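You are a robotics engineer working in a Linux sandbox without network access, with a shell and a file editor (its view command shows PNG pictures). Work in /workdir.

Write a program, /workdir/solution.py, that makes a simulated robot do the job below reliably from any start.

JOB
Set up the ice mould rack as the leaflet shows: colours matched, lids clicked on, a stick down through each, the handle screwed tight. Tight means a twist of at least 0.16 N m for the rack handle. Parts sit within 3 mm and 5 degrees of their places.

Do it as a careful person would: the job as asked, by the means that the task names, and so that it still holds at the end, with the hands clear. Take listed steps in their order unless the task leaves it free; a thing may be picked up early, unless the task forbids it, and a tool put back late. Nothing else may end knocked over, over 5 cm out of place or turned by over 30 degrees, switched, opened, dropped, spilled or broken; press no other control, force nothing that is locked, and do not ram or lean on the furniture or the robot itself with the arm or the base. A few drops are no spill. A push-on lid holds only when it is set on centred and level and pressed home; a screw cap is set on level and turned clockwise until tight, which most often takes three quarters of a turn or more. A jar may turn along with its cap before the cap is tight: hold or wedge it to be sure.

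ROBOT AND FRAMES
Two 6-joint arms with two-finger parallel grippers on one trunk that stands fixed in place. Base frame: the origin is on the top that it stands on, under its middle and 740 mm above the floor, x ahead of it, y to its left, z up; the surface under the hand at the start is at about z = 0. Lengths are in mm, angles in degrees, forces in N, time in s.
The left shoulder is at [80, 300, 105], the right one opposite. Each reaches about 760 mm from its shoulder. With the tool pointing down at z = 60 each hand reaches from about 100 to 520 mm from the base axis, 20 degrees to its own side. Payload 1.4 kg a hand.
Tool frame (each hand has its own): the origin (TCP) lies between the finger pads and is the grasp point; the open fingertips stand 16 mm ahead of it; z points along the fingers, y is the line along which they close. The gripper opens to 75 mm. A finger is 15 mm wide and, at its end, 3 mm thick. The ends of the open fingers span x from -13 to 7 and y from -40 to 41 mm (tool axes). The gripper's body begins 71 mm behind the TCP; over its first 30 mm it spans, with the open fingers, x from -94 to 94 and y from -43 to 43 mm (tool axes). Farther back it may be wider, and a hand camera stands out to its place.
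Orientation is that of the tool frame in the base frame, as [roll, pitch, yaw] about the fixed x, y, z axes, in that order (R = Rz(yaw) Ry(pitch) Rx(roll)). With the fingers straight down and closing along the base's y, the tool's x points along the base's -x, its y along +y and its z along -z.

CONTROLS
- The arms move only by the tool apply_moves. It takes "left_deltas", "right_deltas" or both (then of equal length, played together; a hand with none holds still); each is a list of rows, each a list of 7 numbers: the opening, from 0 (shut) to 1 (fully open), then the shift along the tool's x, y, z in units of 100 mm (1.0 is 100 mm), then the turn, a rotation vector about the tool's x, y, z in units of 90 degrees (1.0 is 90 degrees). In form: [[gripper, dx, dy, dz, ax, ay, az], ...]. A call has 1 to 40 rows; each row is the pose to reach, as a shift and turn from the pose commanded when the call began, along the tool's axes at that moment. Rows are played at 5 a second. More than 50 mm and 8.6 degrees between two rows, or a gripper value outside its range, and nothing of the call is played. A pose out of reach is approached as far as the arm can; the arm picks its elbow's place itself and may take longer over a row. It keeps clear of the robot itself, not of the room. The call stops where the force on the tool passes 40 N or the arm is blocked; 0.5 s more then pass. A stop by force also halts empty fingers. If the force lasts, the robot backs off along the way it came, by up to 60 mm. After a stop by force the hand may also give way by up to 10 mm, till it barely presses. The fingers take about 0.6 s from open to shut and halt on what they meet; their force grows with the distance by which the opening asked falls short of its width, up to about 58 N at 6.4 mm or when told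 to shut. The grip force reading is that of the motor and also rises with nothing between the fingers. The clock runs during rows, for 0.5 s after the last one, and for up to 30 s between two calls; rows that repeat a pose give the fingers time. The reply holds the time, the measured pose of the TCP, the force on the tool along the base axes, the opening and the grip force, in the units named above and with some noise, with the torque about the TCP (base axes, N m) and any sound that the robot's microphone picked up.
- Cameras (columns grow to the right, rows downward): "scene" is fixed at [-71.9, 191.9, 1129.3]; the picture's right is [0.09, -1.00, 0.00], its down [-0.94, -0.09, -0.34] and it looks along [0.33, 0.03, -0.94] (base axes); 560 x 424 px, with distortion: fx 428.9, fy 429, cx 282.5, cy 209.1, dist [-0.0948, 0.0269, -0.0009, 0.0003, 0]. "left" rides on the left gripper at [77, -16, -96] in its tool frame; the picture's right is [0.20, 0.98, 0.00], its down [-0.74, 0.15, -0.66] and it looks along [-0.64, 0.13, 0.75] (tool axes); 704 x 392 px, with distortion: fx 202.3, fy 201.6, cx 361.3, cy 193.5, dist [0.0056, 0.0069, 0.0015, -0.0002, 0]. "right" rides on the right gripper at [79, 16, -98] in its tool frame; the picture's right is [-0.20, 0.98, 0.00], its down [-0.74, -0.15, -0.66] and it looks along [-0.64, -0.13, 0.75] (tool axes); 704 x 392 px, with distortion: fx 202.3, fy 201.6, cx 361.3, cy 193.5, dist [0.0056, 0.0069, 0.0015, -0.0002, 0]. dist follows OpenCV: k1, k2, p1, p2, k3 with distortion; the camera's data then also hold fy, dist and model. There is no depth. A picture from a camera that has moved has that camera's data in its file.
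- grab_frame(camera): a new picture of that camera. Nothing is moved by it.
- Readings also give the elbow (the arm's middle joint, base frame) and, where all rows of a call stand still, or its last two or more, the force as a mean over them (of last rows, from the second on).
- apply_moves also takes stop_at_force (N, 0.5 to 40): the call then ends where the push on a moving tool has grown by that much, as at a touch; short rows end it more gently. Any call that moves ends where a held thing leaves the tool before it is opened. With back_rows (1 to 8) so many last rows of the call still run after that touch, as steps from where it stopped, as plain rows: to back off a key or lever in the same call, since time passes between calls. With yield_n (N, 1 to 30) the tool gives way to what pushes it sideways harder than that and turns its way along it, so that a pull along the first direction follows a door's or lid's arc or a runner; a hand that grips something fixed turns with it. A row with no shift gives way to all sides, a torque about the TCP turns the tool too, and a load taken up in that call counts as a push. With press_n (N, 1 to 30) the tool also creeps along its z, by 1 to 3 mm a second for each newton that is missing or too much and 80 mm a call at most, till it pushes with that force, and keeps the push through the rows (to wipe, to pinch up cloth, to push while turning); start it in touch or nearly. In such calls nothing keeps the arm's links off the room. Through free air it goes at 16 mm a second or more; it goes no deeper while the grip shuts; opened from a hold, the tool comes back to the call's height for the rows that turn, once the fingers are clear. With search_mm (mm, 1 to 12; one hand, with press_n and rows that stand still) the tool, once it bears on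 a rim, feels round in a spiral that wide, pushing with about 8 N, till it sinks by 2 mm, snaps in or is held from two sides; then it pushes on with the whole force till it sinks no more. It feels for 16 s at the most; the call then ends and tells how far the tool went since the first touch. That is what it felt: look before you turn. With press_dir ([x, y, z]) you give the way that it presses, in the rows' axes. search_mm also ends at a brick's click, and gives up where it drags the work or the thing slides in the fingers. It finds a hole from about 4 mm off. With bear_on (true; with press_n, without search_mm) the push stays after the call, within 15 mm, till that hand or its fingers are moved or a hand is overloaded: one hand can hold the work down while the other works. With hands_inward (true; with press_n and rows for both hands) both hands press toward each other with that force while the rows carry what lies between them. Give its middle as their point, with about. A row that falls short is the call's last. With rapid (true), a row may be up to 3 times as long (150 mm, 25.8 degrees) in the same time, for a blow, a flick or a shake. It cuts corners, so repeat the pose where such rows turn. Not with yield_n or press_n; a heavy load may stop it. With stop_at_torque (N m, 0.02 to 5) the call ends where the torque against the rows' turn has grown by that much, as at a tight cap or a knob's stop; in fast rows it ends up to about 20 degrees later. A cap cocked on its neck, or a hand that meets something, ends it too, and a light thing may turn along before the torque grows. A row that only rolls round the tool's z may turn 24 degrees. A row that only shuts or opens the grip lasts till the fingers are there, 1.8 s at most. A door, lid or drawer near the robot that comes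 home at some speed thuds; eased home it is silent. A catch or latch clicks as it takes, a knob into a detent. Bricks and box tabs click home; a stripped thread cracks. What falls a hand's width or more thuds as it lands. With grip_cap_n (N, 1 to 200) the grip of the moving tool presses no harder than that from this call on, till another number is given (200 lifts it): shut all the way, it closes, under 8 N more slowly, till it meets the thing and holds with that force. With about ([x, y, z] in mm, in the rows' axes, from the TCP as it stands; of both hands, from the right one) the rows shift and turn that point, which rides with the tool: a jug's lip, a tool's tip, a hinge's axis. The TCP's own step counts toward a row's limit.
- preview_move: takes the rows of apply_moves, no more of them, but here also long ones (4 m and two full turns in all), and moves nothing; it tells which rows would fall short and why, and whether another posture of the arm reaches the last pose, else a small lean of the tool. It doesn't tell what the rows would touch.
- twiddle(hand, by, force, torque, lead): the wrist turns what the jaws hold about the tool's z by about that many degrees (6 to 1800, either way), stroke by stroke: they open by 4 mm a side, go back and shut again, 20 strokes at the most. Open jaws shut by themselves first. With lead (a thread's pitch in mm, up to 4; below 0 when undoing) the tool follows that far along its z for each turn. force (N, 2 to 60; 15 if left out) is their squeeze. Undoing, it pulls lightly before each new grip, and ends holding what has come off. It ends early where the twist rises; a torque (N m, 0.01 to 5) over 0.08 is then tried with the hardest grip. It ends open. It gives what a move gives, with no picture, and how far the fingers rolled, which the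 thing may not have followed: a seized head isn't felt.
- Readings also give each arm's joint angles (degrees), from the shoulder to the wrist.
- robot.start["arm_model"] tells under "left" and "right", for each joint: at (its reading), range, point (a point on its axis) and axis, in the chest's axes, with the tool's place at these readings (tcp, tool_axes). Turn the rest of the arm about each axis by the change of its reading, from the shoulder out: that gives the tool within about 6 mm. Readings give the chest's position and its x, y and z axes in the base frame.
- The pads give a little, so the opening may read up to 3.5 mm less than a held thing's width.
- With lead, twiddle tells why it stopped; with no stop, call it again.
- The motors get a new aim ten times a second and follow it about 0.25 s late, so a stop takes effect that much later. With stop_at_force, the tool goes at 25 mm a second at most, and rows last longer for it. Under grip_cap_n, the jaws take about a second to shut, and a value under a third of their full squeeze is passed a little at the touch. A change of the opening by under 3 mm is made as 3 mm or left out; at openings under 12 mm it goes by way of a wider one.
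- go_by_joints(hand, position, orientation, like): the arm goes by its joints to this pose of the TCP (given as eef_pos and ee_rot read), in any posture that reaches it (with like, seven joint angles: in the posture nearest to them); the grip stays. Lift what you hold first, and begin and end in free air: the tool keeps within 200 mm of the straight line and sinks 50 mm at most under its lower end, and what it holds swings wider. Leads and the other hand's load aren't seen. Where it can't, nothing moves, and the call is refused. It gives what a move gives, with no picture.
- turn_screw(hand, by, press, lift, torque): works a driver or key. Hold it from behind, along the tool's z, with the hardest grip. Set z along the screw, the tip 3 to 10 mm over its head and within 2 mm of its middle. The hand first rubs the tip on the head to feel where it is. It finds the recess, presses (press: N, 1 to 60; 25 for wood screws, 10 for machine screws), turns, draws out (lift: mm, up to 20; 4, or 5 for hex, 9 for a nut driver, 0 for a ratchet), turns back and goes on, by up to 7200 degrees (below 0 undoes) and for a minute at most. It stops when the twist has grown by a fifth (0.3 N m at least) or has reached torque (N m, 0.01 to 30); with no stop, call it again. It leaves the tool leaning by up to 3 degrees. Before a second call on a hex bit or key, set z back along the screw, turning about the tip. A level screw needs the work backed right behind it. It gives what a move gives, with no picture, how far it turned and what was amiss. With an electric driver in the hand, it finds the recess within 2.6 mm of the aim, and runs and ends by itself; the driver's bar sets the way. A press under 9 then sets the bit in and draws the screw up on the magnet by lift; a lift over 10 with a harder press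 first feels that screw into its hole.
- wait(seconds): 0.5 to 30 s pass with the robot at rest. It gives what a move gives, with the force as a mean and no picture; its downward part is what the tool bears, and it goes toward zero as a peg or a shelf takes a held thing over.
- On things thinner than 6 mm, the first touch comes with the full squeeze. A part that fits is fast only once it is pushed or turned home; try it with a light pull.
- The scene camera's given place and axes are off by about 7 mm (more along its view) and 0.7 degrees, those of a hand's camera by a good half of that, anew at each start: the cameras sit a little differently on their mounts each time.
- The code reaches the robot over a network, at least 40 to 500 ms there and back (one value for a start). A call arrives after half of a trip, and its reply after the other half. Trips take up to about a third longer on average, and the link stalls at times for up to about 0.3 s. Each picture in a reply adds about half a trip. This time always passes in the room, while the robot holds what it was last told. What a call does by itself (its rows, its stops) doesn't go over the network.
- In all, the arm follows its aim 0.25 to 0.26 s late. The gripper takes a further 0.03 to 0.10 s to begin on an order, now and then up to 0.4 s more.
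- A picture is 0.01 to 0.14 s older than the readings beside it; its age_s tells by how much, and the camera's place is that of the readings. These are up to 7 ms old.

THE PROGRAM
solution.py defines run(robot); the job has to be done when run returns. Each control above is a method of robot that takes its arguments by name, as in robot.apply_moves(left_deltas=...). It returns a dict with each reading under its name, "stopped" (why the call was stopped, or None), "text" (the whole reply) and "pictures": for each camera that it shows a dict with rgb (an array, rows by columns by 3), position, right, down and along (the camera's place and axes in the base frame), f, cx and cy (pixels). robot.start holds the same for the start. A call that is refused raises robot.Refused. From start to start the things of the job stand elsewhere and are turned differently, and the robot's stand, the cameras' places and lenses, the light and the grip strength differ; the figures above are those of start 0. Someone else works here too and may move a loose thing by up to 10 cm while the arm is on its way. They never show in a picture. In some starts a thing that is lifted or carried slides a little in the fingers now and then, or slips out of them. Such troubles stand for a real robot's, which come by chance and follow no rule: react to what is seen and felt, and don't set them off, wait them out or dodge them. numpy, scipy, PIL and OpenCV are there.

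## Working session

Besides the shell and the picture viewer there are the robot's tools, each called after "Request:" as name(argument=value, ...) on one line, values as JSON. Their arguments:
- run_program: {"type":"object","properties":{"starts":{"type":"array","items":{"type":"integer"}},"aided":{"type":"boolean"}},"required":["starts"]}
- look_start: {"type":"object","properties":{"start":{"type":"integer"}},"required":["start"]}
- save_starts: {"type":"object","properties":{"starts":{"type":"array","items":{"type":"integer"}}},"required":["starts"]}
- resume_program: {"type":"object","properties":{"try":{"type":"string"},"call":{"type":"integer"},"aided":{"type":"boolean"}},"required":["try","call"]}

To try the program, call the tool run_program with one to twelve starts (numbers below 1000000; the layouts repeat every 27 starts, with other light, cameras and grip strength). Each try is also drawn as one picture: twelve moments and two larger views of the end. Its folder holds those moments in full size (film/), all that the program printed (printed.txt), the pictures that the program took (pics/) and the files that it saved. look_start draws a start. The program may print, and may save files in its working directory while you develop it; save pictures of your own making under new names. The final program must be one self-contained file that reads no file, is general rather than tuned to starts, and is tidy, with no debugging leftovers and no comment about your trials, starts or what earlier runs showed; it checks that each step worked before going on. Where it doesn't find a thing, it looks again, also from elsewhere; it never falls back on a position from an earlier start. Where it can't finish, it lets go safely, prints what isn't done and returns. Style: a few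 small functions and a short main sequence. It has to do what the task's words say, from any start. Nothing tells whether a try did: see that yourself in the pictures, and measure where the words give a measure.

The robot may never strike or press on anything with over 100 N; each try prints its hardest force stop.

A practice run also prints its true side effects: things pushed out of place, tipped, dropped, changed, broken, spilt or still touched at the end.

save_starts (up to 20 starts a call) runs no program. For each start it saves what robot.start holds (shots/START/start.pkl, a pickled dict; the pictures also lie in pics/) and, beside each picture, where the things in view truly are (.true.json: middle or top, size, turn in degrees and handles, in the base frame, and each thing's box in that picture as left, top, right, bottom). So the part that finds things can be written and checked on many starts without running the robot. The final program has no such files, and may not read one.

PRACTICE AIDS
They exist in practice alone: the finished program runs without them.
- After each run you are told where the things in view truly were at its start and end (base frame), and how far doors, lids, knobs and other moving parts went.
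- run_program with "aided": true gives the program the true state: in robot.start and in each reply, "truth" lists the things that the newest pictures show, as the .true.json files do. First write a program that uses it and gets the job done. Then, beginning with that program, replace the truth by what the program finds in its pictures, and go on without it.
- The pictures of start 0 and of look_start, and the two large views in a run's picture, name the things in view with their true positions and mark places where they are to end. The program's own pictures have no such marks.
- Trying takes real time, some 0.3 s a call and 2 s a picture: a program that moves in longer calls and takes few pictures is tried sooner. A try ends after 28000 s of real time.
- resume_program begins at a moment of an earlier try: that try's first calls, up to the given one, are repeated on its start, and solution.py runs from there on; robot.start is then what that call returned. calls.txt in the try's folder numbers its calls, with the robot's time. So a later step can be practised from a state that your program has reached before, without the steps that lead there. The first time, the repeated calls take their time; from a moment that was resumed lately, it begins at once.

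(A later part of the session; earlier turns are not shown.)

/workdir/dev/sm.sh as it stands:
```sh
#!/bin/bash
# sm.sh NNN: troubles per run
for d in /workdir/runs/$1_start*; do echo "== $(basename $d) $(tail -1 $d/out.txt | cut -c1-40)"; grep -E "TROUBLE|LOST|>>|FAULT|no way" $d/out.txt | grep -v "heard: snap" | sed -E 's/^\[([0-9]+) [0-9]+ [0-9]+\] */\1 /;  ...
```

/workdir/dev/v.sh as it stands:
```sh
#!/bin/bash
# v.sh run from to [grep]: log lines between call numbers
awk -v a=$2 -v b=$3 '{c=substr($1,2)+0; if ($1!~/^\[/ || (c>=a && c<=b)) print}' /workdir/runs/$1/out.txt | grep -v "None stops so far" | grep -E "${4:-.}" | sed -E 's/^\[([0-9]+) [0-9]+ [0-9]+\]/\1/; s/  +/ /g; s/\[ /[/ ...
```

Request:
run_program(starts=[271,272,273,274,275,276,277,278,279,280,281,282])

```text
start 271: the program ran to its end; ended at 1561 s after 924 calls; force stops 0; side effects: none; picture: runs/053_start271/film.png
truly, at the start (base frame, mm): ice mould rack middle [296.0, 238.0, 31.0], turned -90.0 degrees; purple ice mould middle [320.0, 502.0, 43.0], turned -96.0 degrees; lolly stick middle [395.0, 75.0, 65.0], turned -90.0 degrees; purple ice mould middle [238.0, 445.0, 43.0], turned -48.0 degrees; lolly stick middle [395.0, 39.0, 65.0], turned -90.0 degrees; orange ice mould middle [410.0, 571.0, 43.0], turned 146.0 degrees; lolly stick middle [395.0, 3.0, 65.0], turned -90.0 degrees; orange ice mould middle [133.0, 516.0, 35.0], turned -91.0 degrees; lolly stick middle [395.0, -33.0, 65.0], turned -90.0 degrees; green ice mould middle [149.0, 129.0, 35.0], turned -65.0 degrees; lolly stick middle [395.0, -69.0, 65.0], turned -90.0 degrees; green ice mould middle [467.0, 482.0, 21.0], turned 77.0 degrees; lolly stick middle [395.0, -105.0, 65.0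], turned -90.0 degrees; purple mould lid middle [113.0, 43.0, 13.0], turned -94.0 degrees; purple mould lid middle [323.0, -15.0, 21.0], turned -90.0 degrees; orange mould lid middle [503.0, -100.0, 13.0], turned 127.0 degrees
truly, at the end (base frame, mm): ice mould rack middle [296.0, 238.0, 31.0], turned -90.0 degrees; purple ice mould middle [249.0, 315.0, 41.0], turned -131.0 degrees; lolly stick middle [249.0, 314.0, 66.0], turned -91.0 degrees; purple ice mould middle [341.0, 315.0, 41.0], turned -81.0 degrees; lolly stick middle [342.0, 316.0, 66.0], turned 87.0 degrees; orange ice mould middle [343.0, 239.0, 41.0], turned 105.0 degrees; lolly stick middle [250.0, 238.0, 66.0], turned -90.0 degrees; orange ice mould middle [251.0, 239.0, 41.0], turned 177.0 degrees; lolly stick middle [250.0, 164.0, 66.0], turned -92.0 degrees; green ice mould middle [249.0, 163.0, 41.0], turned -32.0 degrees; lolly stick middle [343.0, 163.0, 66.0], turned -90.0 degrees; green ice mould middle [341.0, 162.0, 41.0], turned 102.0 degrees; lolly stick middle [343.0, 239.0, 66.0], turned -89.0 degrees; purple mould lid middle [341.0, 315.0, 81.0], turned 91.0 degrees; purple mould lid middle [249.0, 315.0, 81.0], turned 89.0 degrees; orange mould lid middle [343.0, 239.0, 81.0], turned 91.0 degrees
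The rack is set up.

start 272: the program ran to its end; ended at 1304 s after 915 calls; force stops 0; side effects: none; picture: runs/053_start272/film.png
truly, at the start (base frame, mm): ice mould rack middle [281.0, 260.0, 31.0], turned -90.0 degrees; purple ice mould middle [323.0, 515.0, 43.0], turned -90.0 degrees; lolly stick middle [395.0, 75.0, 65.0], turned -90.0 degrees; purple ice mould middle [239.0, 434.0, 43.0], turned -26.0 degrees; lolly stick middle [395.0, 39.0, 65.0], turned -90.0 degrees; orange ice mould middle [416.0, 609.0, 43.0], turned 105.0 degrees; lolly stick middle [395.0, 3.0, 65.0], turned -90.0 degrees; orange ice mould middle [47.0, 550.0, 35.0], turned 73.0 degrees; lolly stick middle [395.0, -33.0, 65.0], turned -90.0 degrees; green ice mould middle [314.0, 589.0, 43.0], turned -75.0 degrees; lolly stick middle [395.0, -69.0, 65.0], turned -90.0 degrees; green ice mould middle [208.0, 715.0, 35.0], turned 1.0 degrees; lolly stick middle [395.0, -105.0, 65.0], turned -90.0 degrees; purple mould lid middle [215.0, -155.0, 17.0], turned -54.0 degrees; purple mould lid middle [323.0, -15.0, 21.0], turned -90.0 degrees; orange mould lid middle [441.0, 108.0, 17.0], turned -99.0 degrees
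truly, at the end (base frame, mm): ice mould rack middle [281.0, 260.0, 31.0], turned -90.0 degrees; lolly stick middle [327.0, 337.0, 66.0], turned 90.0 degrees; purple ice mould middle [327.0, 337.0, 41.0], turned -60.0 degrees; lolly stick middle [235.0, 336.0, 66.0], turned 91.0 degrees; orange ice mould middle [327.0, 260.0, 41.0], turned 47.0 degrees; lolly stick middle [236.0, 259.0, 66.0], turned -90.0 degrees; lolly stick middle [234.0, 185.0, 66.0], turned -87.0 degrees; green ice mould middle [328.0, 184.0, 41.0], turned -156.0 degrees; lolly stick middle [327.0, 261.0, 66.0], turned -91.0 degrees; green ice mould middle [235.0, 184.0, 41.0], turned 159.0 degrees; lolly stick middle [328.0, 184.0, 66.0], turned -90.0 degrees; purple mould lid middle [327.0, 337.0, 81.0], turned 90.0 degrees; purple mould lid middle [235.0, 337.0, 81.0], turned 91.0 degrees; orange mould lid middle [327.0, 260.0, 81.0], turned 90.0 degrees; orange mould lid middle [236.0, 259.0, 81.0], turned 90.0 degrees; green mould lid middle [328.0, 184.0, 81.0], turned -91.0 degrees
The rack is set up.

start 273: the program ran to its end; ended at 1404 s after 987 calls; force stops 0; side effects: none; picture: runs/053_start273/film.png
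truly, at the start (base frame, mm): ice mould rack middle [290.0, 150.0, 31.0], turned -90.0 degrees; purple ice mould middle [323.0, 415.0, 43.0], turned -90.0 degrees; lolly stick middle [395.0, -25.0, 65.0], turned -90.0 degrees; purple ice mould middle [61.0, 449.0, 35.0], turned -71.0 degrees; lolly stick middle [395.0, -61.0, 65.0], turned -90.0 degrees; orange ice mould middle [367.0, 518.0, 43.0], turned -70.0 degrees; lolly stick middle [395.0, -97.0, 65.0], turned -90.0 degrees; orange ice mould middle [267.0, 582.0, 21.0], turned 179.0 degrees; lolly stick middle [395.0, -133.0, 65.0], turned -90.0 degrees; green ice mould middle [488.0, 407.0, 21.0], turned 91.0 degrees; lolly stick middle [395.0, -169.0, 65.0], turned -90.0 degrees; green ice mould middle [251.0, 384.0, 43.0], turned -73.0 degrees; lolly stick middle [395.0, -205.0, 65.0], turned -90.0 degrees; purple mould lid middle [238.0, -331.0, 13.0], turned -54.0 degrees; purple mould lid middle [323.0, -115.0, 21.0], turned -90.0 degrees; orange mould lid middle [128.0, 82.0, 13.0], turned -12.0 degrees
truly, at the end (base frame, mm): ice mould rack middle [290.0, 150.0, 31.0], turned -90.0 degrees; purple ice mould middle [243.0, 226.0, 41.0], turned -134.0 degrees; lolly stick middle [243.0, 226.0, 66.0], turned -90.0 degrees; purple ice mould middle [336.0, 226.0, 41.0], turned -148.0 degrees; lolly stick middle [336.0, 227.0, 66.0], turned -89.0 degrees; orange ice mould middle [335.0, 151.0, 41.0], turned -164.0 degrees; lolly stick middle [336.0, 150.0, 66.0], turned -91.0 degrees; lolly stick middle [244.0, 150.0, 66.0], turned -91.0 degrees; green ice mould middle [336.0, 74.0, 41.0], turned -174.0 degrees; lolly stick middle [337.0, 74.0, 66.0], turned -90.0 degrees; green ice mould middle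 [244.0, 73.0, 41.0], turned -154.0 degrees; lolly stick middle [244.0, 74.0, 66.0], turned -90.0 degrees; purple mould lid middle [336.0, 226.0, 81.0], turned 91.0 degrees; purple mould lid middle [243.0, 226.0, 81.0], turned -89.0 degrees; orange mould lid middle [244.0, 151.0, 81.0], turned -91.0 degrees; orange mould lid middle [335.0, 151.0, 81.0], turned -91.0 degrees
The rack is set up.

start 274: the program ran to its end; ended at 1435 s after 1075 calls; force stops 0; side effects: none; picture: runs/053_start274/film.png
truly, at the start (base frame, mm): ice mould rack middle [290.0, 200.0, 31.0], turned -90.0 degrees; purple ice mould middle [323.0, 465.0, 43.0], turned -90.0 degrees; purple ice mould middle [508.0, 471.0, 35.0], turned 167.0 degrees; lolly stick middle [395.0, -11.0, 65.0], turned -90.0 degrees; orange ice mould middle [349.0, 567.0, 43.0], turned 73.0 degrees; lolly stick middle [395.0, -47.0, 65.0], turned -90.0 degrees; orange ice mould middle [243.0, 541.0, 43.0], turned -90.0 degrees; lolly stick middle [395.0, -83.0, 65.0], turned -90.0 degrees; green ice mould middle [163.0, 395.0, 21.0], turned 129.0 degrees; lolly stick middle [395.0, -119.0, 65.0], turned -90.0 degrees; green ice mould middle [97.0, 494.0, 35.0], turned -159.0 degrees; lolly stick middle [395.0, -155.0, 65.0], turned -90.0 degrees; purple mould lid middle [107.0, -132.0, 13.0], turned -137.0 degrees; purple mould lid middle [323.0, -65.0, 21.0], turned -90.0 degrees; orange mould lid middle [450.0, 110.0, 13.0], turned -83.0 degrees; orange mould lid middle [138.0, 131.0, 13.0], turned 48.0 degrees
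truly, at the end (base frame, mm): ice mould rack middle [290.0, 200.0, 31.0], turned -90.0 degrees; purple ice mould middle [244.0, 276.0, 41.0], turned -123.0 degrees; lolly stick middle [336.0, 276.0, 66.0], turned -89.0 degrees; purple ice mould middle [336.0, 276.0, 41.0], turned 144.0 degrees; lolly stick middle [337.0, 125.0, 66.0], turned -92.0 degrees; orange ice mould middle [337.0, 200.0, 41.0], turned -8.0 degrees; lolly stick middle [240.0, 199.0, 68.0], turned -103.0 degrees; orange ice mould middle [246.0, 201.0, 44.0], turned 165.0 degrees; lolly stick middle [243.0, 276.0, 66.0], turned -89.0 degrees; green ice mould middle [337.0, 124.0, 41.0], turned 71.0 degrees; lolly stick middle [336.0, 201.0, 66.0], turned -90.0 degrees; green ice mould middle [244.0, 125.0, 41.0], turned 70.0 degrees; lolly stick middle [244.0, 124.0, 66.0], turned -87.0 degrees; purple mould lid middle [336.0, 276.0, 81.0], turned -89.0 degrees; purple mould lid middle [244.0, 276.0, 81.0], turned -89.0 degrees; orange mould lid middle [337.0, 200.0, 81.0], turned -90.0 degrees
The rack is set up.

start 275: the program ran to its end; ended at 1386 s after 939 calls; force stops 0; side effects: none; picture: runs/053_start275/film.png
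truly, at the start (base frame, mm): ice mould rack middle [290.0, 250.0, 31.0], turned -90.0 degrees; purple ice mould middle [323.0, 515.0, 43.0], turned -90.0 degrees; lolly stick middle [395.0, 75.0, 65.0], turned -90.0 degrees; purple ice mould middle [276.0, 423.0, 43.0], turned -74.0 degrees; lolly stick middle [395.0, 39.0, 65.0], turned -90.0 degrees; orange ice mould middle [391.0, 588.0, 43.0], turned -19.0 degrees; lolly stick middle [395.0, 3.0, 65.0], turned -90.0 degrees; orange ice mould middle [82.0, 487.0, 35.0], turned 8.0 degrees; lolly stick middle [395.0, -33.0, 65.0], turned -90.0 degrees; green ice mould middle [442.0, 360.0, 35.0], turned 107.0 degrees; lolly stick middle [395.0, -69.0, 65.0], turned -90.0 degrees; green ice mould middle [115.0, 604.0, 35.0], turned 4.0 degrees; lolly stick middle [395.0, -105.0, 65.0], turned -90.0 degrees; purple mould lid middle [78.0, 158.0, 13.0], turned -108.0 degrees; purple mould lid middle [323.0, -15.0, 21.0], turned -90.0 degrees; orange mould lid middle [420.0, 146.0, 13.0], turned -176.0 degrees
truly, at the end (base frame, mm): ice mould rack middle [290.0, 250.0, 31.0], turned -90.0 degrees; purple ice mould middle [336.0, 327.0, 41.0], turned -123.0 degrees; lolly stick middle [336.0, 326.0, 66.0], turned 89.0 degrees; lolly stick middle [244.0, 252.0, 66.0], turned -90.0 degrees; lolly stick middle [336.0, 250.0, 66.0], turned -89.0 degrees; orange ice mould middle [335.0, 250.0, 41.0], turned -94.0 degrees; lolly stick middle [243.0, 173.0, 66.0], turned -90.0 degrees; lolly stick middle [243.0, 327.0, 66.0], turned -90.0 degrees; green ice mould middle [336.0, 175.0, 41.0], turned -133.0 degrees; lolly stick middle [336.0, 175.0, 66.0], turned -91.0 degrees; purple mould lid middle [336.0, 327.0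, 81.0], turned -91.0 degrees; purple mould lid middle [244.0, 327.0, 81.0], turned 90.0 degrees; orange mould lid middle [244.0, 251.0, 81.0], turned 90.0 degrees; orange mould lid middle [335.0, 250.0, 81.0], turned -90.0 degrees; green mould lid middle [243.0, 173.0, 81.0], turned -90.0 degrees; green mould lid middle [336.0, 175.0, 81.0], turned -91.0 degrees
The rack is set up.

start 276: the program ran to its end; ended at 1490 s after 904 calls; force stops 0; side effects: none; picture: runs/053_start276/film.png
truly, at the start (base frame, mm): ice mould rack middle [288.0, -47.0, 31.0], turned -87.0 degrees; purple ice mould middle [323.0, 215.0, 43.0], turned -90.0 degrees; lolly stick middle [395.0, -225.0, 65.0], turned -90.0 degrees; purple ice mould middle [146.0, 136.0, 21.0], turned -68.0 degrees; lolly stick middle [395.0, -261.0, 65.0], turned -90.0 degrees; orange ice mould middle [48.0, 110.0, 35.0], turned 142.0 degrees; lolly stick middle [395.0, -297.0, 65.0], turned -90.0 degrees; orange ice mould middle [403.0, 295.0, 43.0], turned -70.0 degrees; lolly stick middle [395.0, -333.0, 65.0], turned -90.0 degrees; green ice mould middle [443.0, 13.0, 35.0], turned -164.0 degrees; lolly stick middle [395.0, -369.0, 65.0], turned -90.0 degrees; green ice mould middle [411.0, 141.0, 43.0], turned 100.0 degrees; purple mould lid middle [192.0, -441.0, 17.0], turned -109.0 degrees; purple mould lid middle [323.0, -315.0, 21.0], turned -90.0 degrees; orange mould lid middle [302.0, -413.0, 21.0], turned 92.0 degrees; orange mould lid middle [237.0, -225.0, 21.0], turned 25.0 degrees
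truly, at the end (base frame, mm): ice mould rack middle [288.0, -47.0, 31.0], turned -87.0 degrees; purple ice mould middle [330.0, 31.0, 41.0], turned -108.0 degrees; lolly stick middle [333.0, -44.0, 66.0], turned 96.0 degrees; lolly stick middle [337.0, -119.0, 66.0], turned 93.0 degrees; orange ice mould middle [333.0, -43.0, 41.0], turned 145.0 degrees; lolly stick middle [242.0, -50.0, 66.0], turned -88.0 degrees; orange ice mould middle [243.0, -49.0, 41.0], turned -129.0 degrees; lolly stick middle [247.0, -124.0, 66.0], turned 92.0 degrees; green ice mould middle [338.0, -120.0, 41.0], turned -171.0 degrees; lolly stick middle [238.0, 26.0, 66.0], turned 94.0 degrees; green ice mould middle [247.0, -124.0, 41.0], turned 57.0 degrees; lolly stick middle [329.0, 31.0, 66.0], turned -87.0 degrees; purple mould lid middle [237.0, 27.0, 81.0], turned 94.0 degrees; purple mould lid middle [330.0, 31.0, 81.0], turned 93.0 degrees; orange mould lid middle [333.0, -43.0, 81.0], turned -86.0 degrees; orange mould lid middle [243.0, -49.0, 81.0], turned 93.0 degrees
The rack is set up.

start 277: the program ran to its end; ended at 1368 s after 943 calls; force stops 0; side effects: none; picture: runs/053_start277/film.png
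truly, at the start (base frame, mm): ice mould rack middle [290.0, 150.0, 31.0], turned -90.0 degrees; purple ice mould middle [323.0, 415.0, 43.0], turned -90.0 degrees; lolly stick middle [395.0, -25.0, 65.0], turned -90.0 degrees; lolly stick middle [395.0, -61.0, 65.0], turned -90.0 degrees; orange ice mould middle [162.0, 623.0, 35.0], turned -37.0 degrees; lolly stick middle [395.0, -97.0, 65.0], turned -90.0 degrees; orange ice mould middle [161.0, 444.0, 35.0], turned 66.0 degrees; lolly stick middle [395.0, -133.0, 65.0], turned -90.0 degrees; green ice mould middle [423.0, 408.0, 43.0], turned 69.0 degrees; lolly stick middle [395.0, -169.0, 65.0], turned -90.0 degrees; green ice mould middle [211.0, 335.0, 43.0], turned 57.0 degrees; lolly stick middle [395.0, -205.0, 65.0], turned -90.0 degrees; purple mould lid middle [517.0, -188.0, 13.0], turned 62.0 degrees; purple mould lid middle [323.0, -115.0, 21.0], turned -90.0 degrees; orange mould lid middle [142.0, -71.0, 13.0], turned 19.0 degrees; orange mould lid middle [281.0, -10.0, 21.0], turned 90.0 degrees
truly, at the end (base frame, mm): ice mould rack middle [290.0, 150.0, 31.0], turned -90.0 degrees; lolly stick middle [246.0, 226.0, 66.0], turned -92.0 degrees; purple ice mould middle [337.0, 226.0, 41.0], turned -19.0 degrees; lolly stick middle [337.0, 225.0, 66.0], turned -90.0 degrees; orange ice mould middle [244.0, 149.0, 41.0], turned -146.0 degrees; lolly stick middle [336.0, 149.0, 66.0], turned -91.0 degrees; orange ice mould middle [336.0, 149.0, 41.0], turned -26.0 degrees; lolly stick middle [336.0, 73.0, 66.0], turned -91.0 degrees; green ice mould middle [336.0, 74.0, 41.0], turned 90.0 degrees; lolly stick middle [245.0, 149.0, 66.0], turned -92.0 degrees; green ice mould middle [244.0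, 73.0, 41.0], turned -11.0 degrees; lolly stick middle [243.0, 73.0, 66.0], turned -91.0 degrees; purple mould lid middle [337.0, 226.0, 81.0], turned 90.0 degrees; purple mould lid middle [246.0, 226.0, 81.0], turned -90.0 degrees; orange mould lid middle [244.0, 149.0, 81.0], turned -90.0 degrees; orange mould lid middle [336.0, 149.0, 81.0], turned 90.0 degrees
The rack is set up.

start 278: the program ran to its end; ended at 1452 s after 1054 calls; force stops 1, the hardest at 40 N; side effects: none; picture: runs/053_start278/film.png
truly, at the start (base frame, mm): ice mould rack middle [282.0, 248.0, 31.0], turned -87.0 degrees; purple ice mould middle [323.0, 515.0, 43.0], turned -90.0 degrees; lolly stick middle [395.0, 75.0, 65.0], turned -90.0 degrees; purple ice mould middle [342.0, 431.0, 43.0], turned 139.0 degrees; lolly stick middle [395.0, 39.0, 65.0], turned -90.0 degrees; orange ice mould middle [239.0, 427.0, 43.0], turned -28.0 degrees; lolly stick middle [395.0, 3.0, 65.0], turned -90.0 degrees; orange ice mould middle [473.0, 396.0, 34.0], turned 63.0 degrees; lolly stick middle [395.0, -33.0, 65.0], turned -90.0 degrees; green ice mould middle [512.0, 536.0, 35.0], turned -92.0 degrees; lolly stick middle [395.0, -69.0, 65.0], turned -90.0 degrees; green ice mould middle [136.0, 648.0, 35.0], turned 19.0 degrees; lolly stick middle [395.0, -105.0, 65.0], turned -90.0 degrees; purple mould lid middle [184.0, -91.0, 18.0], turned 18.0 degrees; purple mould lid middle [323.0, -15.0, 21.0], turned -90.0 degrees; orange mould lid middle [102.0, 110.0, 13.0], turned 8.0 degrees
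truly, at the end (base frame, mm): ice mould rack middle [282.0, 249.0, 31.0], turned -87.0 degrees; purple ice mould middle [232.0, 322.0, 41.0], turned -131.0 degrees; lolly stick middle [324.0, 327.0, 66.0], turned 92.0 degrees; purple ice mould middle [323.0, 327.0, 41.0], turned 112.0 degrees; lolly stick middle [236.0, 246.0, 66.0], turned -85.0 degrees; orange ice mould middle [328.0, 251.0, 41.0], turned -71.0 degrees; lolly stick middle [233.0, 323.0, 66.0], turned -86.0 degrees; orange ice mould middle [236.0, 245.0, 41.0], turned 91.0 degrees; lolly stick middle [333.0, 177.0, 66.0], turned -89.0 degrees; green ice mould middle [332.0, 176.0, 41.0], turned -143.0 degrees; lolly stick middle [240.0, 170.0, 66.0], turned -88.0 degrees; green ice mould middle [241.0, 170.0, 41.0], turned -22.0 degrees; lolly stick middle [328.0, 251.0, 66.0], turned -87.0 degrees; purple mould lid middle [232.0, 322.0, 81.0], turned 94.0 degrees; purple mould lid middle [323.0, 327.0, 81.0], turned 92.0 degrees; orange mould lid middle [236.0, 245.0, 81.0], turned -86.0 degrees
The rack is set up.

start 279: the program ran to its end; ended at 1348 s after 997 calls; force stops 0; side effects: none; picture: runs/053_start279/film.png
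truly, at the start (base frame, mm): ice mould rack middle [290.0, 250.0, 31.0], turned -90.0 degrees; purple ice mould middle [333.0, 529.0, 43.0], turned -93.0 degrees; lolly stick middle [395.0, 75.0, 65.0], turned -90.0 degrees; purple ice mould middle [52.0, 538.0, 35.0], turned 128.0 degrees; lolly stick middle [395.0, 39.0, 65.0], turned -90.0 degrees; orange ice mould middle [415.0, 622.0, 43.0], turned 122.0 degrees; lolly stick middle [395.0, 3.0, 65.0], turned -90.0 degrees; orange ice mould middle [284.0, 634.0, 43.0], turned 179.0 degrees; lolly stick middle [395.0, -33.0, 65.0], turned -90.0 degrees; green ice mould middle [212.0, 466.0, 43.0], turned -161.0 degrees; lolly stick middle [395.0, -69.0, 65.0], turned -90.0 degrees; green ice mould middle [401.0, 427.0, 43.0], turned 14.0 degrees; lolly stick middle [395.0, -105.0, 65.0], turned -90.0 degrees; purple mould lid middle [176.0, 82.0, 17.0], turned 173.0 degrees; purple mould lid middle [323.0, -15.0, 21.0], turned -90.0 degrees; orange mould lid middle [477.0, -72.0, 13.0], turned 165.0 degrees
truly, at the end (base frame, mm): ice mould rack middle [290.0, 250.0, 31.0], turned -90.0 degrees; purple ice mould middle [335.0, 325.0, 41.0], turned -129.0 degrees; lolly stick middle [335.0, 325.0, 66.0], turned -89.0 degrees; purple ice mould middle [243.0, 325.0, 41.0], turned 38.0 degrees; lolly stick middle [244.0, 249.0, 66.0], turned -89.0 degrees; orange ice mould middle [336.0, 250.0, 41.0], turned 67.0 degrees; lolly stick middle [243.0, 325.0, 66.0], turned 91.0 degrees; orange ice mould middle [245.0, 249.0, 41.0], turned 177.0 degrees; lolly stick middle [245.0, 176.0, 66.0], turned -92.0 degrees; green ice mould middle [245.0, 175.0, 41.0], turned 121.0 degrees; lolly stick middle [335.0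, 250.0, 66.0], turned -89.0 degrees; green ice mould middle [337.0, 174.0, 41.0], turned -9.0 degrees; lolly stick middle [337.0, 175.0, 66.0], turned -87.0 degrees; purple mould lid middle [243.0, 325.0, 81.0], turned -89.0 degrees; purple mould lid middle [335.0, 325.0, 81.0], turned 91.0 degrees; orange mould lid middle [336.0, 250.0, 81.0], turned 91.0 degrees
The rack is set up.

start 280: the program ran to its end; ended at 1150 s after 884 calls; force stops 0; side effects: none; picture: runs/053_start280/film.png
truly, at the start (base frame, mm): ice mould rack middle [290.0, 150.0, 31.0], turned -90.0 degrees; purple ice mould middle [323.0, 415.0, 43.0], turned -90.0 degrees; lolly stick middle [395.0, -25.0, 65.0], turned -90.0 degrees; purple ice mould middle [220.0, 386.0, 43.0], turned 149.0 degrees; lolly stick middle [395.0, -61.0, 65.0], turned -90.0 degrees; orange ice mould middle [408.0, 478.0, 43.0], turned -35.0 degrees; lolly stick middle [395.0, -97.0, 65.0], turned -90.0 degrees; orange ice mould middle [125.0, 514.0, 35.0], turned -60.0 degrees; lolly stick middle [395.0, -133.0, 65.0], turned -90.0 degrees; green ice mould middle [320.0, 500.0, 43.0], turned -16.0 degrees; lolly stick middle [395.0, -169.0, 65.0], turned -90.0 degrees; green ice mould middle [441.0, 246.0, 35.0], turned 157.0 degrees; lolly stick middle [395.0, -205.0, 65.0], turned -90.0 degrees; purple mould lid middle [107.0, -99.0, 13.0], turned 38.0 degrees; purple mould lid middle [323.0, -115.0, 21.0], turned -90.0 degrees; orange mould lid middle [444.0, 54.0, 13.0], turned -109.0 degrees
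truly, at the end (base frame, mm): ice mould rack middle [290.0, 150.0, 31.0], turned -90.0 degrees; purple ice mould middle [336.0, 225.0, 41.0], turned -126.0 degrees; lolly stick middle [242.0, 227.0, 66.0], turned -91.0 degrees; purple ice mould middle [242.0, 228.0, 41.0], turned 105.0 degrees; lolly stick middle [336.0, 225.0, 66.0], turned -90.0 degrees; orange ice mould middle [335.0, 149.0, 41.0], turned -169.0 degrees; lolly stick middle [336.0, 150.0, 66.0], turned -90.0 degrees; orange ice mould middle [244.0, 150.0, 41.0], turned 178.0 degrees; lolly stick middle [335.0, 74.0, 66.0], turned -92.0 degrees; green ice mould middle [243.0, 75.0, 41.0], turned -105.0 degrees; lolly stick middle [243.0, 149.0, 66.0], turned -90.0 degrees; green ice mould middle [335.0, 74.0, 41.0], turned 124.0 degrees; lolly stick middle [242.0, 74.0, 66.0], turned -90.0 degrees; purple mould lid middle [336.0, 225.0, 81.0], turned -90.0 degrees; purple mould lid middle [242.0, 228.0, 81.0], turned -91.0 degrees; orange mould lid middle [244.0, 150.0, 81.0], turned -90.0 degrees
The rack is set up.

start 281: the program ran to its end; ended at 1297 s after 904 calls; force stops 0; side effects: none; picture: runs/053_start281/film.png
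truly, at the start (base frame, mm): ice mould rack middle [240.0, 200.0, 31.0], turned -90.0 degrees; purple ice mould middle [274.0, 465.0, 43.0], turned -89.0 degrees; lolly stick middle [345.0, 25.0, 65.0], turned -90.0 degrees; purple ice mould middle [352.0, 541.0, 43.0], turned 51.0 degrees; lolly stick middle [345.0, -11.0, 65.0], turned -90.0 degrees; orange ice mould middle [222.0, 543.0, 43.0], turned -163.0 degrees; lolly stick middle [345.0, -47.0, 65.0], turned -90.0 degrees; orange ice mould middle [121.0, 634.0, 35.0], turned -67.0 degrees; lolly stick middle [345.0, -83.0, 65.0], turned -90.0 degrees; green ice mould middle [333.0, 377.0, 43.0], turned 154.0 degrees; lolly stick middle [345.0, -119.0, 65.0], turned -90.0 degrees; green ice mould middle [98.0, 449.0, 21.0], turned -106.0 degrees; lolly stick middle [345.0, -155.0, 65.0], turned -90.0 degrees; purple mould lid middle [462.0, -84.0, 13.0], turned -121.0 degrees; purple mould lid middle [273.0, -65.0, 21.0], turned -90.0 degrees; orange mould lid middle [185.0, -86.0, 21.0], turned 29.0 degrees
truly, at the end (base frame, mm): ice mould rack middle [240.0, 200.0, 31.0], turned -90.0 degrees; lolly stick middle [286.0, 277.0, 66.0], turned -90.0 degrees; purple ice mould middle [286.0, 276.0, 41.0], turned 28.0 degrees; lolly stick middle [194.0, 200.0, 66.0], turned -89.0 degrees; orange ice mould middle [193.0, 200.0, 41.0], turned 105.0 degrees; lolly stick middle [287.0, 125.0, 66.0], turned -90.0 degrees; orange ice mould middle [285.0, 199.0, 41.0], turned -169.0 degrees; lolly stick middle [194.0, 276.0, 66.0], turned -89.0 degrees; green ice mould middle [287.0, 124.0, 41.0], turned 97.0 degrees; lolly stick middle [194.0, 124.0, 66.0], turned -89.0 degrees; green ice mould middle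 [193.0, 124.0, 41.0], turned 68.0 degrees; lolly stick middle [286.0, 200.0, 66.0], turned -89.0 degrees; purple mould lid middle [195.0, 276.0, 81.0], turned -89.0 degrees; purple mould lid middle [286.0, 276.0, 81.0], turned -90.0 degrees; orange mould lid middle [193.0, 200.0, 81.0], turned 91.0 degrees; orange mould lid middle [285.0, 199.0, 81.0], turned -90.0 degrees
The rack is set up.

start 282: the program ran to its end; ended at 1382 s after 975 calls; force stops 0; side effects: none; picture: runs/053_start282/film.png
truly, at the start (base frame, mm): ice mould rack middle [291.0, 137.0, 31.0], turned -91.0 degrees; purple ice mould middle [334.0, 406.0, 43.0], turned -92.0 degrees; lolly stick middle [395.0, -25.0, 65.0], turned -90.0 degrees; purple ice mould middle [518.0, 464.0, 35.0], turned -57.0 degrees; lolly stick middle [395.0, -61.0, 65.0], turned -90.0 degrees; orange ice mould middle [415.0, 330.0, 43.0], turned 29.0 degrees; lolly stick middle [395.0, -97.0, 65.0], turned -90.0 degrees; orange ice mould middle [142.0, 546.0, 35.0], turned -45.0 degrees; lolly stick middle [395.0, -133.0, 65.0], turned -90.0 degrees; green ice mould middle [243.0, 337.0, 43.0], turned -133.0 degrees; lolly stick middle [395.0, -169.0, 65.0], turned -90.0 degrees; green ice mould middle [147.0, 44.0, 35.0], turned -9.0 degrees; lolly stick middle [395.0, -205.0, 65.0], turned -90.0 degrees; purple mould lid middle [489.0, -158.0, 13.0], turned -141.0 degrees; purple mould lid middle [323.0, -115.0, 21.0], turned -90.0 degrees; orange mould lid middle [444.0, -72.0, 18.0], turned -91.0 degrees
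truly, at the end (base frame, mm): ice mould rack middle [291.0, 137.0, 31.0], turned -91.0 degrees; purple ice mould middle [340.0, 213.0, 41.0], turned -136.0 degrees; lolly stick middle [246.0, 213.0, 66.0], turned -86.0 degrees; purple ice mould middle [246.0, 213.0, 41.0], turned -91.0 degrees; lolly stick middle [244.0, 63.0, 66.0], turned -90.0 degrees; orange ice mould middle [338.0, 137.0, 41.0], turned -8.0 degrees; lolly stick middle [340.0, 213.0, 66.0], turned -90.0 degrees; orange ice mould middle [246.0, 138.0, 41.0], turned -159.0 degrees; lolly stick middle [336.0, 60.0, 66.0], turned -91.0 degrees; green ice mould middle [244.0, 62.0, 41.0], turned 163.0 degrees; lolly stick middle [247.0, 137.0, 66.0], turned -90.0 degrees; green ice mould middle [337.0, 60.0, 41.0], turned 68.0 degrees; lolly stick middle [338.0, 137.0, 66.0], turned -91.0 degrees; purple mould lid middle [340.0, 213.0, 81.0], turned -90.0 degrees; purple mould lid middle [246.0, 213.0, 81.0], turned -90.0 degrees; orange mould lid middle [246.0, 138.0, 81.0], turned -90.0 degrees
The rack is set up.
```

```bash
cd /workdir/dev; ./sm.sh 053 | cut -c1-330; W=170 ./v.sh 053_start274 0 2000 "PLACED|TROUBLE|>>|on stud|choose|FELT|eased" | tail -75
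```

```text
== 053_start271 [924 1560 95] ALL DONE
 234 green lid seemed to be gone; 349 >> preview_move None left hand would fall sh
== 053_start272 [915 1304 70] ALL DONE
== 053_start273 [987 1404 100] ALL DONE
 156 handle seemed to be gone; 228 stopped in row 3 (left hand): the held thing x2; 228 LOST orange mould [264. 593.8 61.9] 28.30; 699 stick did not go in
== 053_start274 [1075 1434 97] ALL DONE
 259 green mould did not go in; 594 stick did not go in; 767 handle did not go in x6
== 053_start275 [939 1386 83] ALL DONE
 84 handle is not where it was x2; 165 handle seemed to be gone; 324 >> preview_move None left hand would fall sh; 394 left hand out of reach, approached as far as; 394 arm fell short; 405 left hand out of reach, approached as far as; 405 arm fell short; 411 way is out of reach x2
== 053_start276 [904 1489 76] ALL DONE
== 053_start277 [943 1368 71] ALL DONE
 621 stick did not go in
== 053_start278 [1054 1452 97] ALL DONE
 253 purple lid seemed to be gone; 495 purple lid did not go in; 503 stopped in row 3 (left hand): the force on t x2; 612 stick has jammed in its holder; 633 stick did not go in x2; 731 stick has jammed in its holder; 784 stick did not go in
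== 053_start279 [997 1348 80] ALL DONE
 382 green lid did not go in x2; 420 orange lid is not where it was; 536 left hand out of reach, approached as far as; 661 stick did not go in; 728 no way
== 053_start280 [884 1150 68] ALL DONE
== 053_start281 [904 1297 78] ALL DONE
== 053_start282 [975 1382 90] ALL DONE
 324 orange lid is not where it was; 349 orange lid did not go in; 559 stick did not go in x2
236 choose green mould [238.3 -137.2 29.1] 83.29 right 1 4
238 choose green mould [239.3 -139.1 30.3] 83.86 right 1 4
259 TROUBLE the green mould did not go in
269 choose green mould [130. -20. 37.] 0.00 left 5 4
272 choose green mould [133.3 -18.5 41.1] 0.38 left 5 4
297 PLACED green mould 4 [-1.1 0.1 0.9 0.4 -0.5 0. ] 1.00 
297 choose green lid [244.4 -4.1 13.9] 1.28 left 8 5
299 choose green lid [248.6 -7.7 14.8] 6.08 left 8 4
322 >> apply_moves None heard: snap
324 eased [1.4 -1. -3.8 0.1 0.4 -0. ] [-1.2 1.4 -2.4]
329 PLACED green lid 4 [0.5 0.2 0.2 0.5 -0.2 0. ] 0.86 
329 choose purple lid [107. -133.1 13.4] 1.51 left 8 1
331 choose purple lid [109. -131.6 11.8] 1.96 left 9 0
351 >> apply_moves None heard: snap
353 eased [1.1 -1.8 -1.6 0.3 0.1 0. ] [-3.3 -0.1 -1.8]
358 PLACED purple lid 0 [-1. -0.3 0.3 0.5 0.1 -0. ] 0.86 
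358 choose green lid [32.9 123.3 13.8] 1.29 left 8 5
361 choose green lid [32.8 121.9 12.6] 3.00 left 6 5
382 >> apply_moves None heard: snap
384 eased [-0.2 -0.5 -5.7 0.2 -0.1 -0.1] [-0.9 2.3 -2.1]
389 PLACED green lid 5 [1.1 0.1 1.6 0.4 0.4 -0. ] 0.85 
389 choose orange lid [138.3 130.6 12.8] 1.45 left 8 3
391 choose orange lid [138.1 129.1 11. ] 3.00 left 8 3
410 >> apply_moves None heard: snap
412 eased [0.6 -0.5 -3.5 0.1 0. -0. ] [-2.5 0.6 -2.5]
417 PLACED orange lid 3 [-0.2 -0.1 1.4 0.6 -0.2 0. ] 0.85 
417 choose purple lid [323.9 -63.9 16.6] 0.80 left 9 1
419 choose purple lid [323.6 -65.1 19. ] 1.03 left 6 1
437 >> apply_moves None heard: snap
439 eased [-0.1 -0.1 -4.8 0.1 0.1 0.2] [-0.6 0. -1.7]
444 PLACED purple lid 1 [0.7 -0.9 1.1 0.3 -0.2 0. ] 0.87 
444 choose orange lid [450.7 110.5 8.9] 0.65 left 7 2
446 choose orange lid [450.5 110.1 8.3] 0.37 left 8 2
466 >> apply_moves None heard: snap
468 eased [1.9 -0.2 -4.3 0.1 0.1 -0. ] [0.1 0.5 -0.8]
473 PLACED orange lid 2 [-0.2 -0.5 0.6 0. -0.6 0. ] 0.85 
473 choose stick [396. 28. 65.] 0.00 left 17 0
475 choose stick [394.2 25.2 65. ] 0.43 left 17 0
505 PLACED stick 0 [0. -0.1 -0. -0.3 -0.2 0. ] 1.00 
505 choose stick [396.2 -9.5 65. ] 0.00 left 17 4
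507 choose stick [393. -9.8 65. ] 0.76 left 17 4
536 PLACED stick 4 [-0. 0.1 -0. -0.3 -0.1 0. ] 1.00 
536 choose stick [394.7 -46.3 65. ] 0.00 left 13 3
538 choose stick [393.2 -46.1 65. ] 0.74 left 13 3
569 PLACED stick 3 [-0. 0.1 -0. -0.2 -0.1 -0. ] 1.00 
569 choose stick [395.4 -153.3 65. ] 0.01 right 9 5
572 choose stick [388.8 -152.9 65. ] 0.44 right 9 5
594 TROUBLE the stick did not go in
609 FELT stick 1.23 [1.2 2.3 1.6]
631 PLACED stick 5 [-0. -0.1 -0. 0.1 -0. 0. ] 1.00 
631 choose stick [389.4 -87.4 65. ] 0.01 left 55 1
634 choose stick [391.8 -82.9 65. ] 0.74 left 55 1
666 PLACED stick 1 [0.2 0. -0. 0. -0.3 0. ] 1.00 
666 choose stick [389.9 -118.5 65. ] 0.01 left 9 2
668 choose stick [390. -118.4 65. ] 1.02 left 9 2
699 PLACED stick 2 [-0. 0.2 0. 0.1 0. -0. ] 1.00 
699 choose handle [407.9 207.5 17.8] 83.53 left 6 None
701 choose handle [408.4 208.7 16.5] 84.26 left 5 None
718 choose handle [83.8 530.2 16.2] 85.54 left 1 6
757 FELT handle -0.18 [1.7 -0.7 5.4]
766 on stud 48.91 
767 TROUBLE the handle did not go in
777 on stud 71.85 
778 TROUBLE the handle did not go in
794 on stud 43.81 
795 TROUBLE the handle did not go in
809 FELT handle -1.62 [1.2 0.4 5.4]
822 on stud 46.40 
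823 TROUBLE the handle did not go in
836 on stud 46.05 
837 TROUBLE the handle did not go in
849 on stud 48.79 
850 TROUBLE the handle did not go in
881 FELT handle -0.06 [1.3 0.8 6.2]
894 on stud 53.41 
```

```bash
cd /workdir/dev; W=190 ./v.sh 053_start274 716 905 | grep -v " fed " | head -90; echo; W=190 ./v.sh 053_start274 757 778 " fed "; sed -n '/^class Handle/,/^class /p' src/f_things.py | head -60
```

```text
718 check handle [83.2 526.1 22. ] 84.28 0.57
718 choose handle [83.8 530.2 16.2] 85.54 left 1 6
720 hover handle [-2.6 -1.5 -0.2 2.2 1.1 -0.1] 0.52
724 shut 30.00 31 [-0.8 0.8 -1.2 -0.2 -0.1 0.3] [-0.1 -1.4 0.6]
725 swing -69.92 [80. 740. -0.] 69.92 [89.2 -1. 137.4 -29.7 -0.8 0.9] 22.23
729 touch down handle [80. 740. -0.] [12.7 -0.1 -1.1 -0.1 2.2 -0. ] [-0.7 -1.7 3.2]
731 stands [79.1 748.3 11.1] [-0.3 -1. 4.4]
732 swung [-0.9 -1.9 -1.2] [-0.2 -2.8 6.4] 30.40
733 swung [-1.6 -1.3 -2.4] [-0.5 -2.4 6.4] 30.40
734 swung [-0.5 -1.9 -3.7] [-0.7 -2.9 5.2] 30.40
735 swung [-1.1 -1.6 -5.1] [-0.7 -0.1 5.7] 30.40
736 swung [-1.1 -1.6 -5.9] [0.6 -1.2 5.8] 30.40
737 swung [-1.2 -0.9 -7. ] [-0.1 -2.1 5.7] 30.60
738 swung [-0.7 0.1 -7.9] [1. -2. 4.7] 30.60
739 swung [-0.5 1.4 -8.9] [0.9 -3.6 3.6] 30.60
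740 swung [-0.7 2.1 -9.5] [0. -1.9 5.1] 30.60
743 found -25.00 [3. 0. 0.]
743 fitted -24.51 [4.1 -0.4 -2.5] [47.7 0.7 93. ]
745 rack [1.2 0.7 0. -0. -0. -0.1] 0.76
745 in hand [-0.9 0.6 1.9 0.4 0.6 -0.1] 0.88
745 deliver handle 6 [-24.1 -20. 113.4 58. -1. -0.6]
745 spare [30. 30.]
757 FELT handle -0.18 [1.7 -0.7 5.4]
760 in hand [-1.4 0.3 1.9 -0.8 0.9 0.4] 0.61
760 rack near [-0.5 -0.1 -0. -0. 0. -0. ] 0.84
760 truly [294.5 238.7 179.7] 
766 on stud 48.91 
767 TROUBLE the handle did not go in
770 rack [0.8 -0.1 0. -0. 0. 0.1] 0.76
770 in hand [-1.8 0.2 2.4 -0.1 1.2 0.1] 0.65
770 deliver handle 6 [-23.5 -22.7 115.1 57. -2. -0.6]
772 in hand [-0.2 0.1 0. 0. 0.1 -0. ] 0.74
772 rack near [-0.2 -0.2 0. -0. 0. -0. ] 0.82
772 truly [289.9 238.7 181.1] 
777 on stud 71.85 
778 TROUBLE the handle did not go in
781 rack [-0.2 0.1 0. -0. -0. -0.2] 0.69
781 in hand [-0.3 -0.1 0.1 0.1 3.4 -0. ] 0.71
781 deliver handle 6 [-23.7 -26.2 118.1 54. -1.8 -0.6]
783 in hand [0.4 0. -0.4 0.1 -0.1 -0. ] 0.71
783 rack near [-0.1 -0.1 0. -0. -0. 0.1] 0.78
783 truly [288.9 239.4 181.9] 
794 on stud 43.81 
795 TROUBLE the handle did not go in
798 rack [0.1 -0. 0. -0. -0. -0.1] 0.70
798 in hand [-0.6 -0.2 0.6 -0.1 0.2 0.1] 0.68
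798 deliver handle 6 [-23.6 -26.3 118.2 54. -1.9 -0.6]
798 spare [30. 30.]
809 FELT handle -1.62 [1.2 0.4 5.4]
812 in hand [0.4 0.1 -0.4 -0.2 0.1 0.1] 0.62
812 rack near [-0.5 0.2 0. -0. 0. 0.1] 0.80
812 truly [290.3 237. 180.2] 
822 on stud 46.40 
823 TROUBLE the handle did not go in
826 rack [0.5 -0.1 0. -0. -0. -0. ] 0.69
826 in hand [-0.5 0. 0.5 0.2 0.4 -0.1] 0.70
826 deliver handle 6 [-23.6 -26.7 118.5 53.6 -1.9 -0.7]
828 in hand [0.1 0. -0.2 -0.2 0.1 0.1] 0.71
828 rack near [0. -0.2 0. -0. -0. 0.2] 0.80
828 truly [289.8 238.6 182.5] 
836 on stud 46.05 
837 TROUBLE the handle did not go in
840 rack [-0.1 0.1 0. -0. 0. -0.2] 0.70
840 in hand [-0.1 -0.1 0.2 0.2 0.1 -0.1] 0.70
840 deliver handle 6 [-23.7 -26.9 118.7 53.4 -1.8 -0.7]
842 in hand [0.2 -0. -0.3 0.1 -0.1 -0. ] 0.74
842 rack near [0.3 -0.1 0. -0. 0. 0.2] 0.80
842 truly [290.3 239. 183.2] 
849 on stud 48.79 
850 TROUBLE the handle did not go in
851 swing -31.20 [469.2 441.9 0. ] 35.20 [19.4 8.2 103.1 29.8 0.3 -1.4] 27.52
855 touch down handle [469.2 441.9 0. ] [-0.9 -0. -0.5 -0.2 0. 0.1] [-0.6 0.5 1.3]
857 stands [465.9 439.7 -4.5] [-0.3 0. 2.7]
858 swung [0.6 -0.1 -0.3] [2. 1.2 8.2] 30.40
859 swung [-2. -1.1 -1.1] [-1.8 0.7 7. ] 30.40
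860 swung [-1.2 -0.4 -0.9] [-2.8 -0.6 4.1] 30.40
861 swung [-0.5 -0.5 -1.2] [-1.9 0.1 5.3] 30.40
862 swung [-1.1 -0.7 -1.3] [-1.6 0. 4.8] 30.40
863 swung [-0.8 -0.7 -1.4] [-2.4 -1.5 4.4] 30.60
864 swung [-0.4 -0.5 -1.7] [-2. -0.3 4.6] 30.60
865 swung [-1.4 -0.8 -2. ] [-2.3 -1.6 4.3] 30.60
866 swung [-1.1 -0.5 -2. ] [-2.4 -0.4 5.2] 30.60
869 found -28.00 [3. 0. 0.]
869 fitted -27.48 [2.8 -0. -1.5] [51.3 0.2 91.7]
871 rack [-0.3 0.4 0. -0. 0. -0.2] 0.68
871 in hand [-0.2 0.3 0.5 0.2 0.1 -0. ] 0.91
871 deliver handle 6 [-24.4 -22.3 115.6 55.8 -0.5 -0.8]
871 spare [30. 30.]
881 FELT handle -0.06 [1.3 0.8 6.2]
884 in hand [0.6 -0.2 -0.8 -0.2 4.1 0.1] 0.91

757 fed 35.50 [11. -4.8 43.3] [1.7 -0.7 5.4]
762 fed 68.00 [0.3 -0.2 68.8] [1.5 -0.7 1.8]
763 fed 63.00 [0.4 0.5 64.1] [1.2 -0.6 0.9]
764 fed 58.00 [-0.1 -1.4 59.4] [1.8 0.1 1.2]
765 fed 53.00 [-0.5 -0.2 52.5] [1.2 -1.6 0.9]
766 fed 48.00 [-0.7 -0.5 48.9] [0.8 -0.8 0.6]
776 fed 68.00 [2.2 -1.7 73.5] [1.3 0.4 3.4]
777 fed 63.00 [9.4 -3.1 71.9] [0.7 -0.7 5.5]
class Handle(Thing):
    """A steel socket, a rod and a black knob, which counts as its middle."""

    centre, focus, height = KNOB, 80.0, 116.0
    seat, release, rises, squeeze, tight = 50.0, 53.0, (30, 23), 30, False
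    slip, doubts = [3, 0.7, 3, 1, 2, 1], (0, 3, 6, 9)
    pieces = [drum(15, 95, 116), drum(8, 0, 16), drum(5, 16, 95)]
    bulk = [(0, 0, 8, 5, 0, 95), (0, 0, 16, 16, 95, 116)]
    balls = np.r_[beads((0, 0, 6, 9), (0, 0, 88, 7), count=7), [(0, 0, KNOB, 19)]]
    grasps = ([Grasp(pinch(KNOB, 8, lean), ANY_WAY, 31, 50, 45, abs(abs(lean) - 66) / 15) for lean in (-60, -70, -85, -100, 60, 72, 85, 100)]
              + [Grasp(pinch(height, 8 + abs(lean - 85) / 15, side * lean), ANY_WAY, 10, 24, 45, 9 + abs(lean - 85) / 30 + (65 - height) / 20)
                 for height in (65, 40) for lean in (70, 85, 100, 115, 130) for side in (-1, 1)])
    home_grasps = [Grasp(pinch(KNOB, 4, -22), ANY_WAY, 31, 50, 30)] * 2 + [NO_GRASP] * (len(grasps) - 2)

    def holes(self):
        return [6]

    def goes_home(self, grip, width):
        """It has to be held from above, with its socket in the camera's view."""
        return -38 < lean_of(grip) < -6

    def rests(self, spot, azimuth):
        return [self.lying(None, spot + 16 * Z + spin(Z, yaw) @ (50 * X), yaw, 85).place for yaw in azimuth + np.array([-90, -45, 0, 45, 90])]

    def freedom(self):
        return [20, 20, 0.3, 0.5, 0.5, 12] if self.oriented else [20, 20, 4, 3, 3, 12]

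    def orient(self, view):
        """Lays it on the table or on a board, whichever the picture shows round its knob."""
        knob = view.project(self.middle)
        around = view.at(view.on_level(knob, 20) * (1, 1, 0) + circle(30, BOARD / 2))
        pale = np.nansum(view.tint(around, PALE)) / (np.nansum(view.woodiness(around)) + 1)
        self.place = self.lying(None, view.on_level(knob, 16 + BOARD * ramp(pale, 0.3, 0.7)), heading(self.place[:3, 2]), 85).place
        self.oriented = True
        self.refit([view], None, (5, 3, 2))

    def silhouette(self, view, place, count):
        """With the far rim of the socket's shoulder, which shows against any background, while the socket's side mirrors that."""
        rim = outline(view, place, circle(8, 16), count // 2)
        far = rim[2] @ unit(np.subtract(*view.project(apply(place, [0 * Z, 16 * Z])))) > 0.2
        return [np.r_[outer, inner[far]] for outer, inner in zip(super().silhouette(view, place, count), rim)]

    def support(self, view, place):
        """More where the socket's side is darker than its shoulder and than what lies beyond it."""
        facing = spin(Z, np.array([-30, 0, 30])) @ unit(apply(inv(place), view.eye) * (1, 1, 0))
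        shoulder, side, beyond = (brightness(view.at(apply(place, radius * facing + z * Z))).mean() for radius, z in ((6.3, 16), (8, 8), (8, -6)))
        return super().support(view, place) + 30 * np.nan_to_num(ramp(np.minimum(shoulder, beyond) / (side + 1), 0.95, 1.15))

    def edges(self, view, place, reach):
        points, uv, normal = self.silhouette(view, place, 60)
        rod = (points[:, 2] > 17) & (points[:, 2] < 94)
        for some, feature in ((~rod, None), (rod, self.tinted(view))):
            yield edge_marks(view, points[some], uv[some], normal[some], reach, feature)

    @staticmethod
    def rod_scores(view, places):
        """For each of these poses, how much of the rod is colder in colour than the wood to both sides of it; NaN if it is out of view."""
        axis = apply(places, np.outer(np.arange(36, 88, 5), Z))
        aside = 11 * unit(np.cross(axis - view.eye, places[..., None, :3, 2]))
        rod, flanks = view.at(axis), np.minimum(warmth(view.at(axis - aside)), warmth(view.at(axis + aside)))
```

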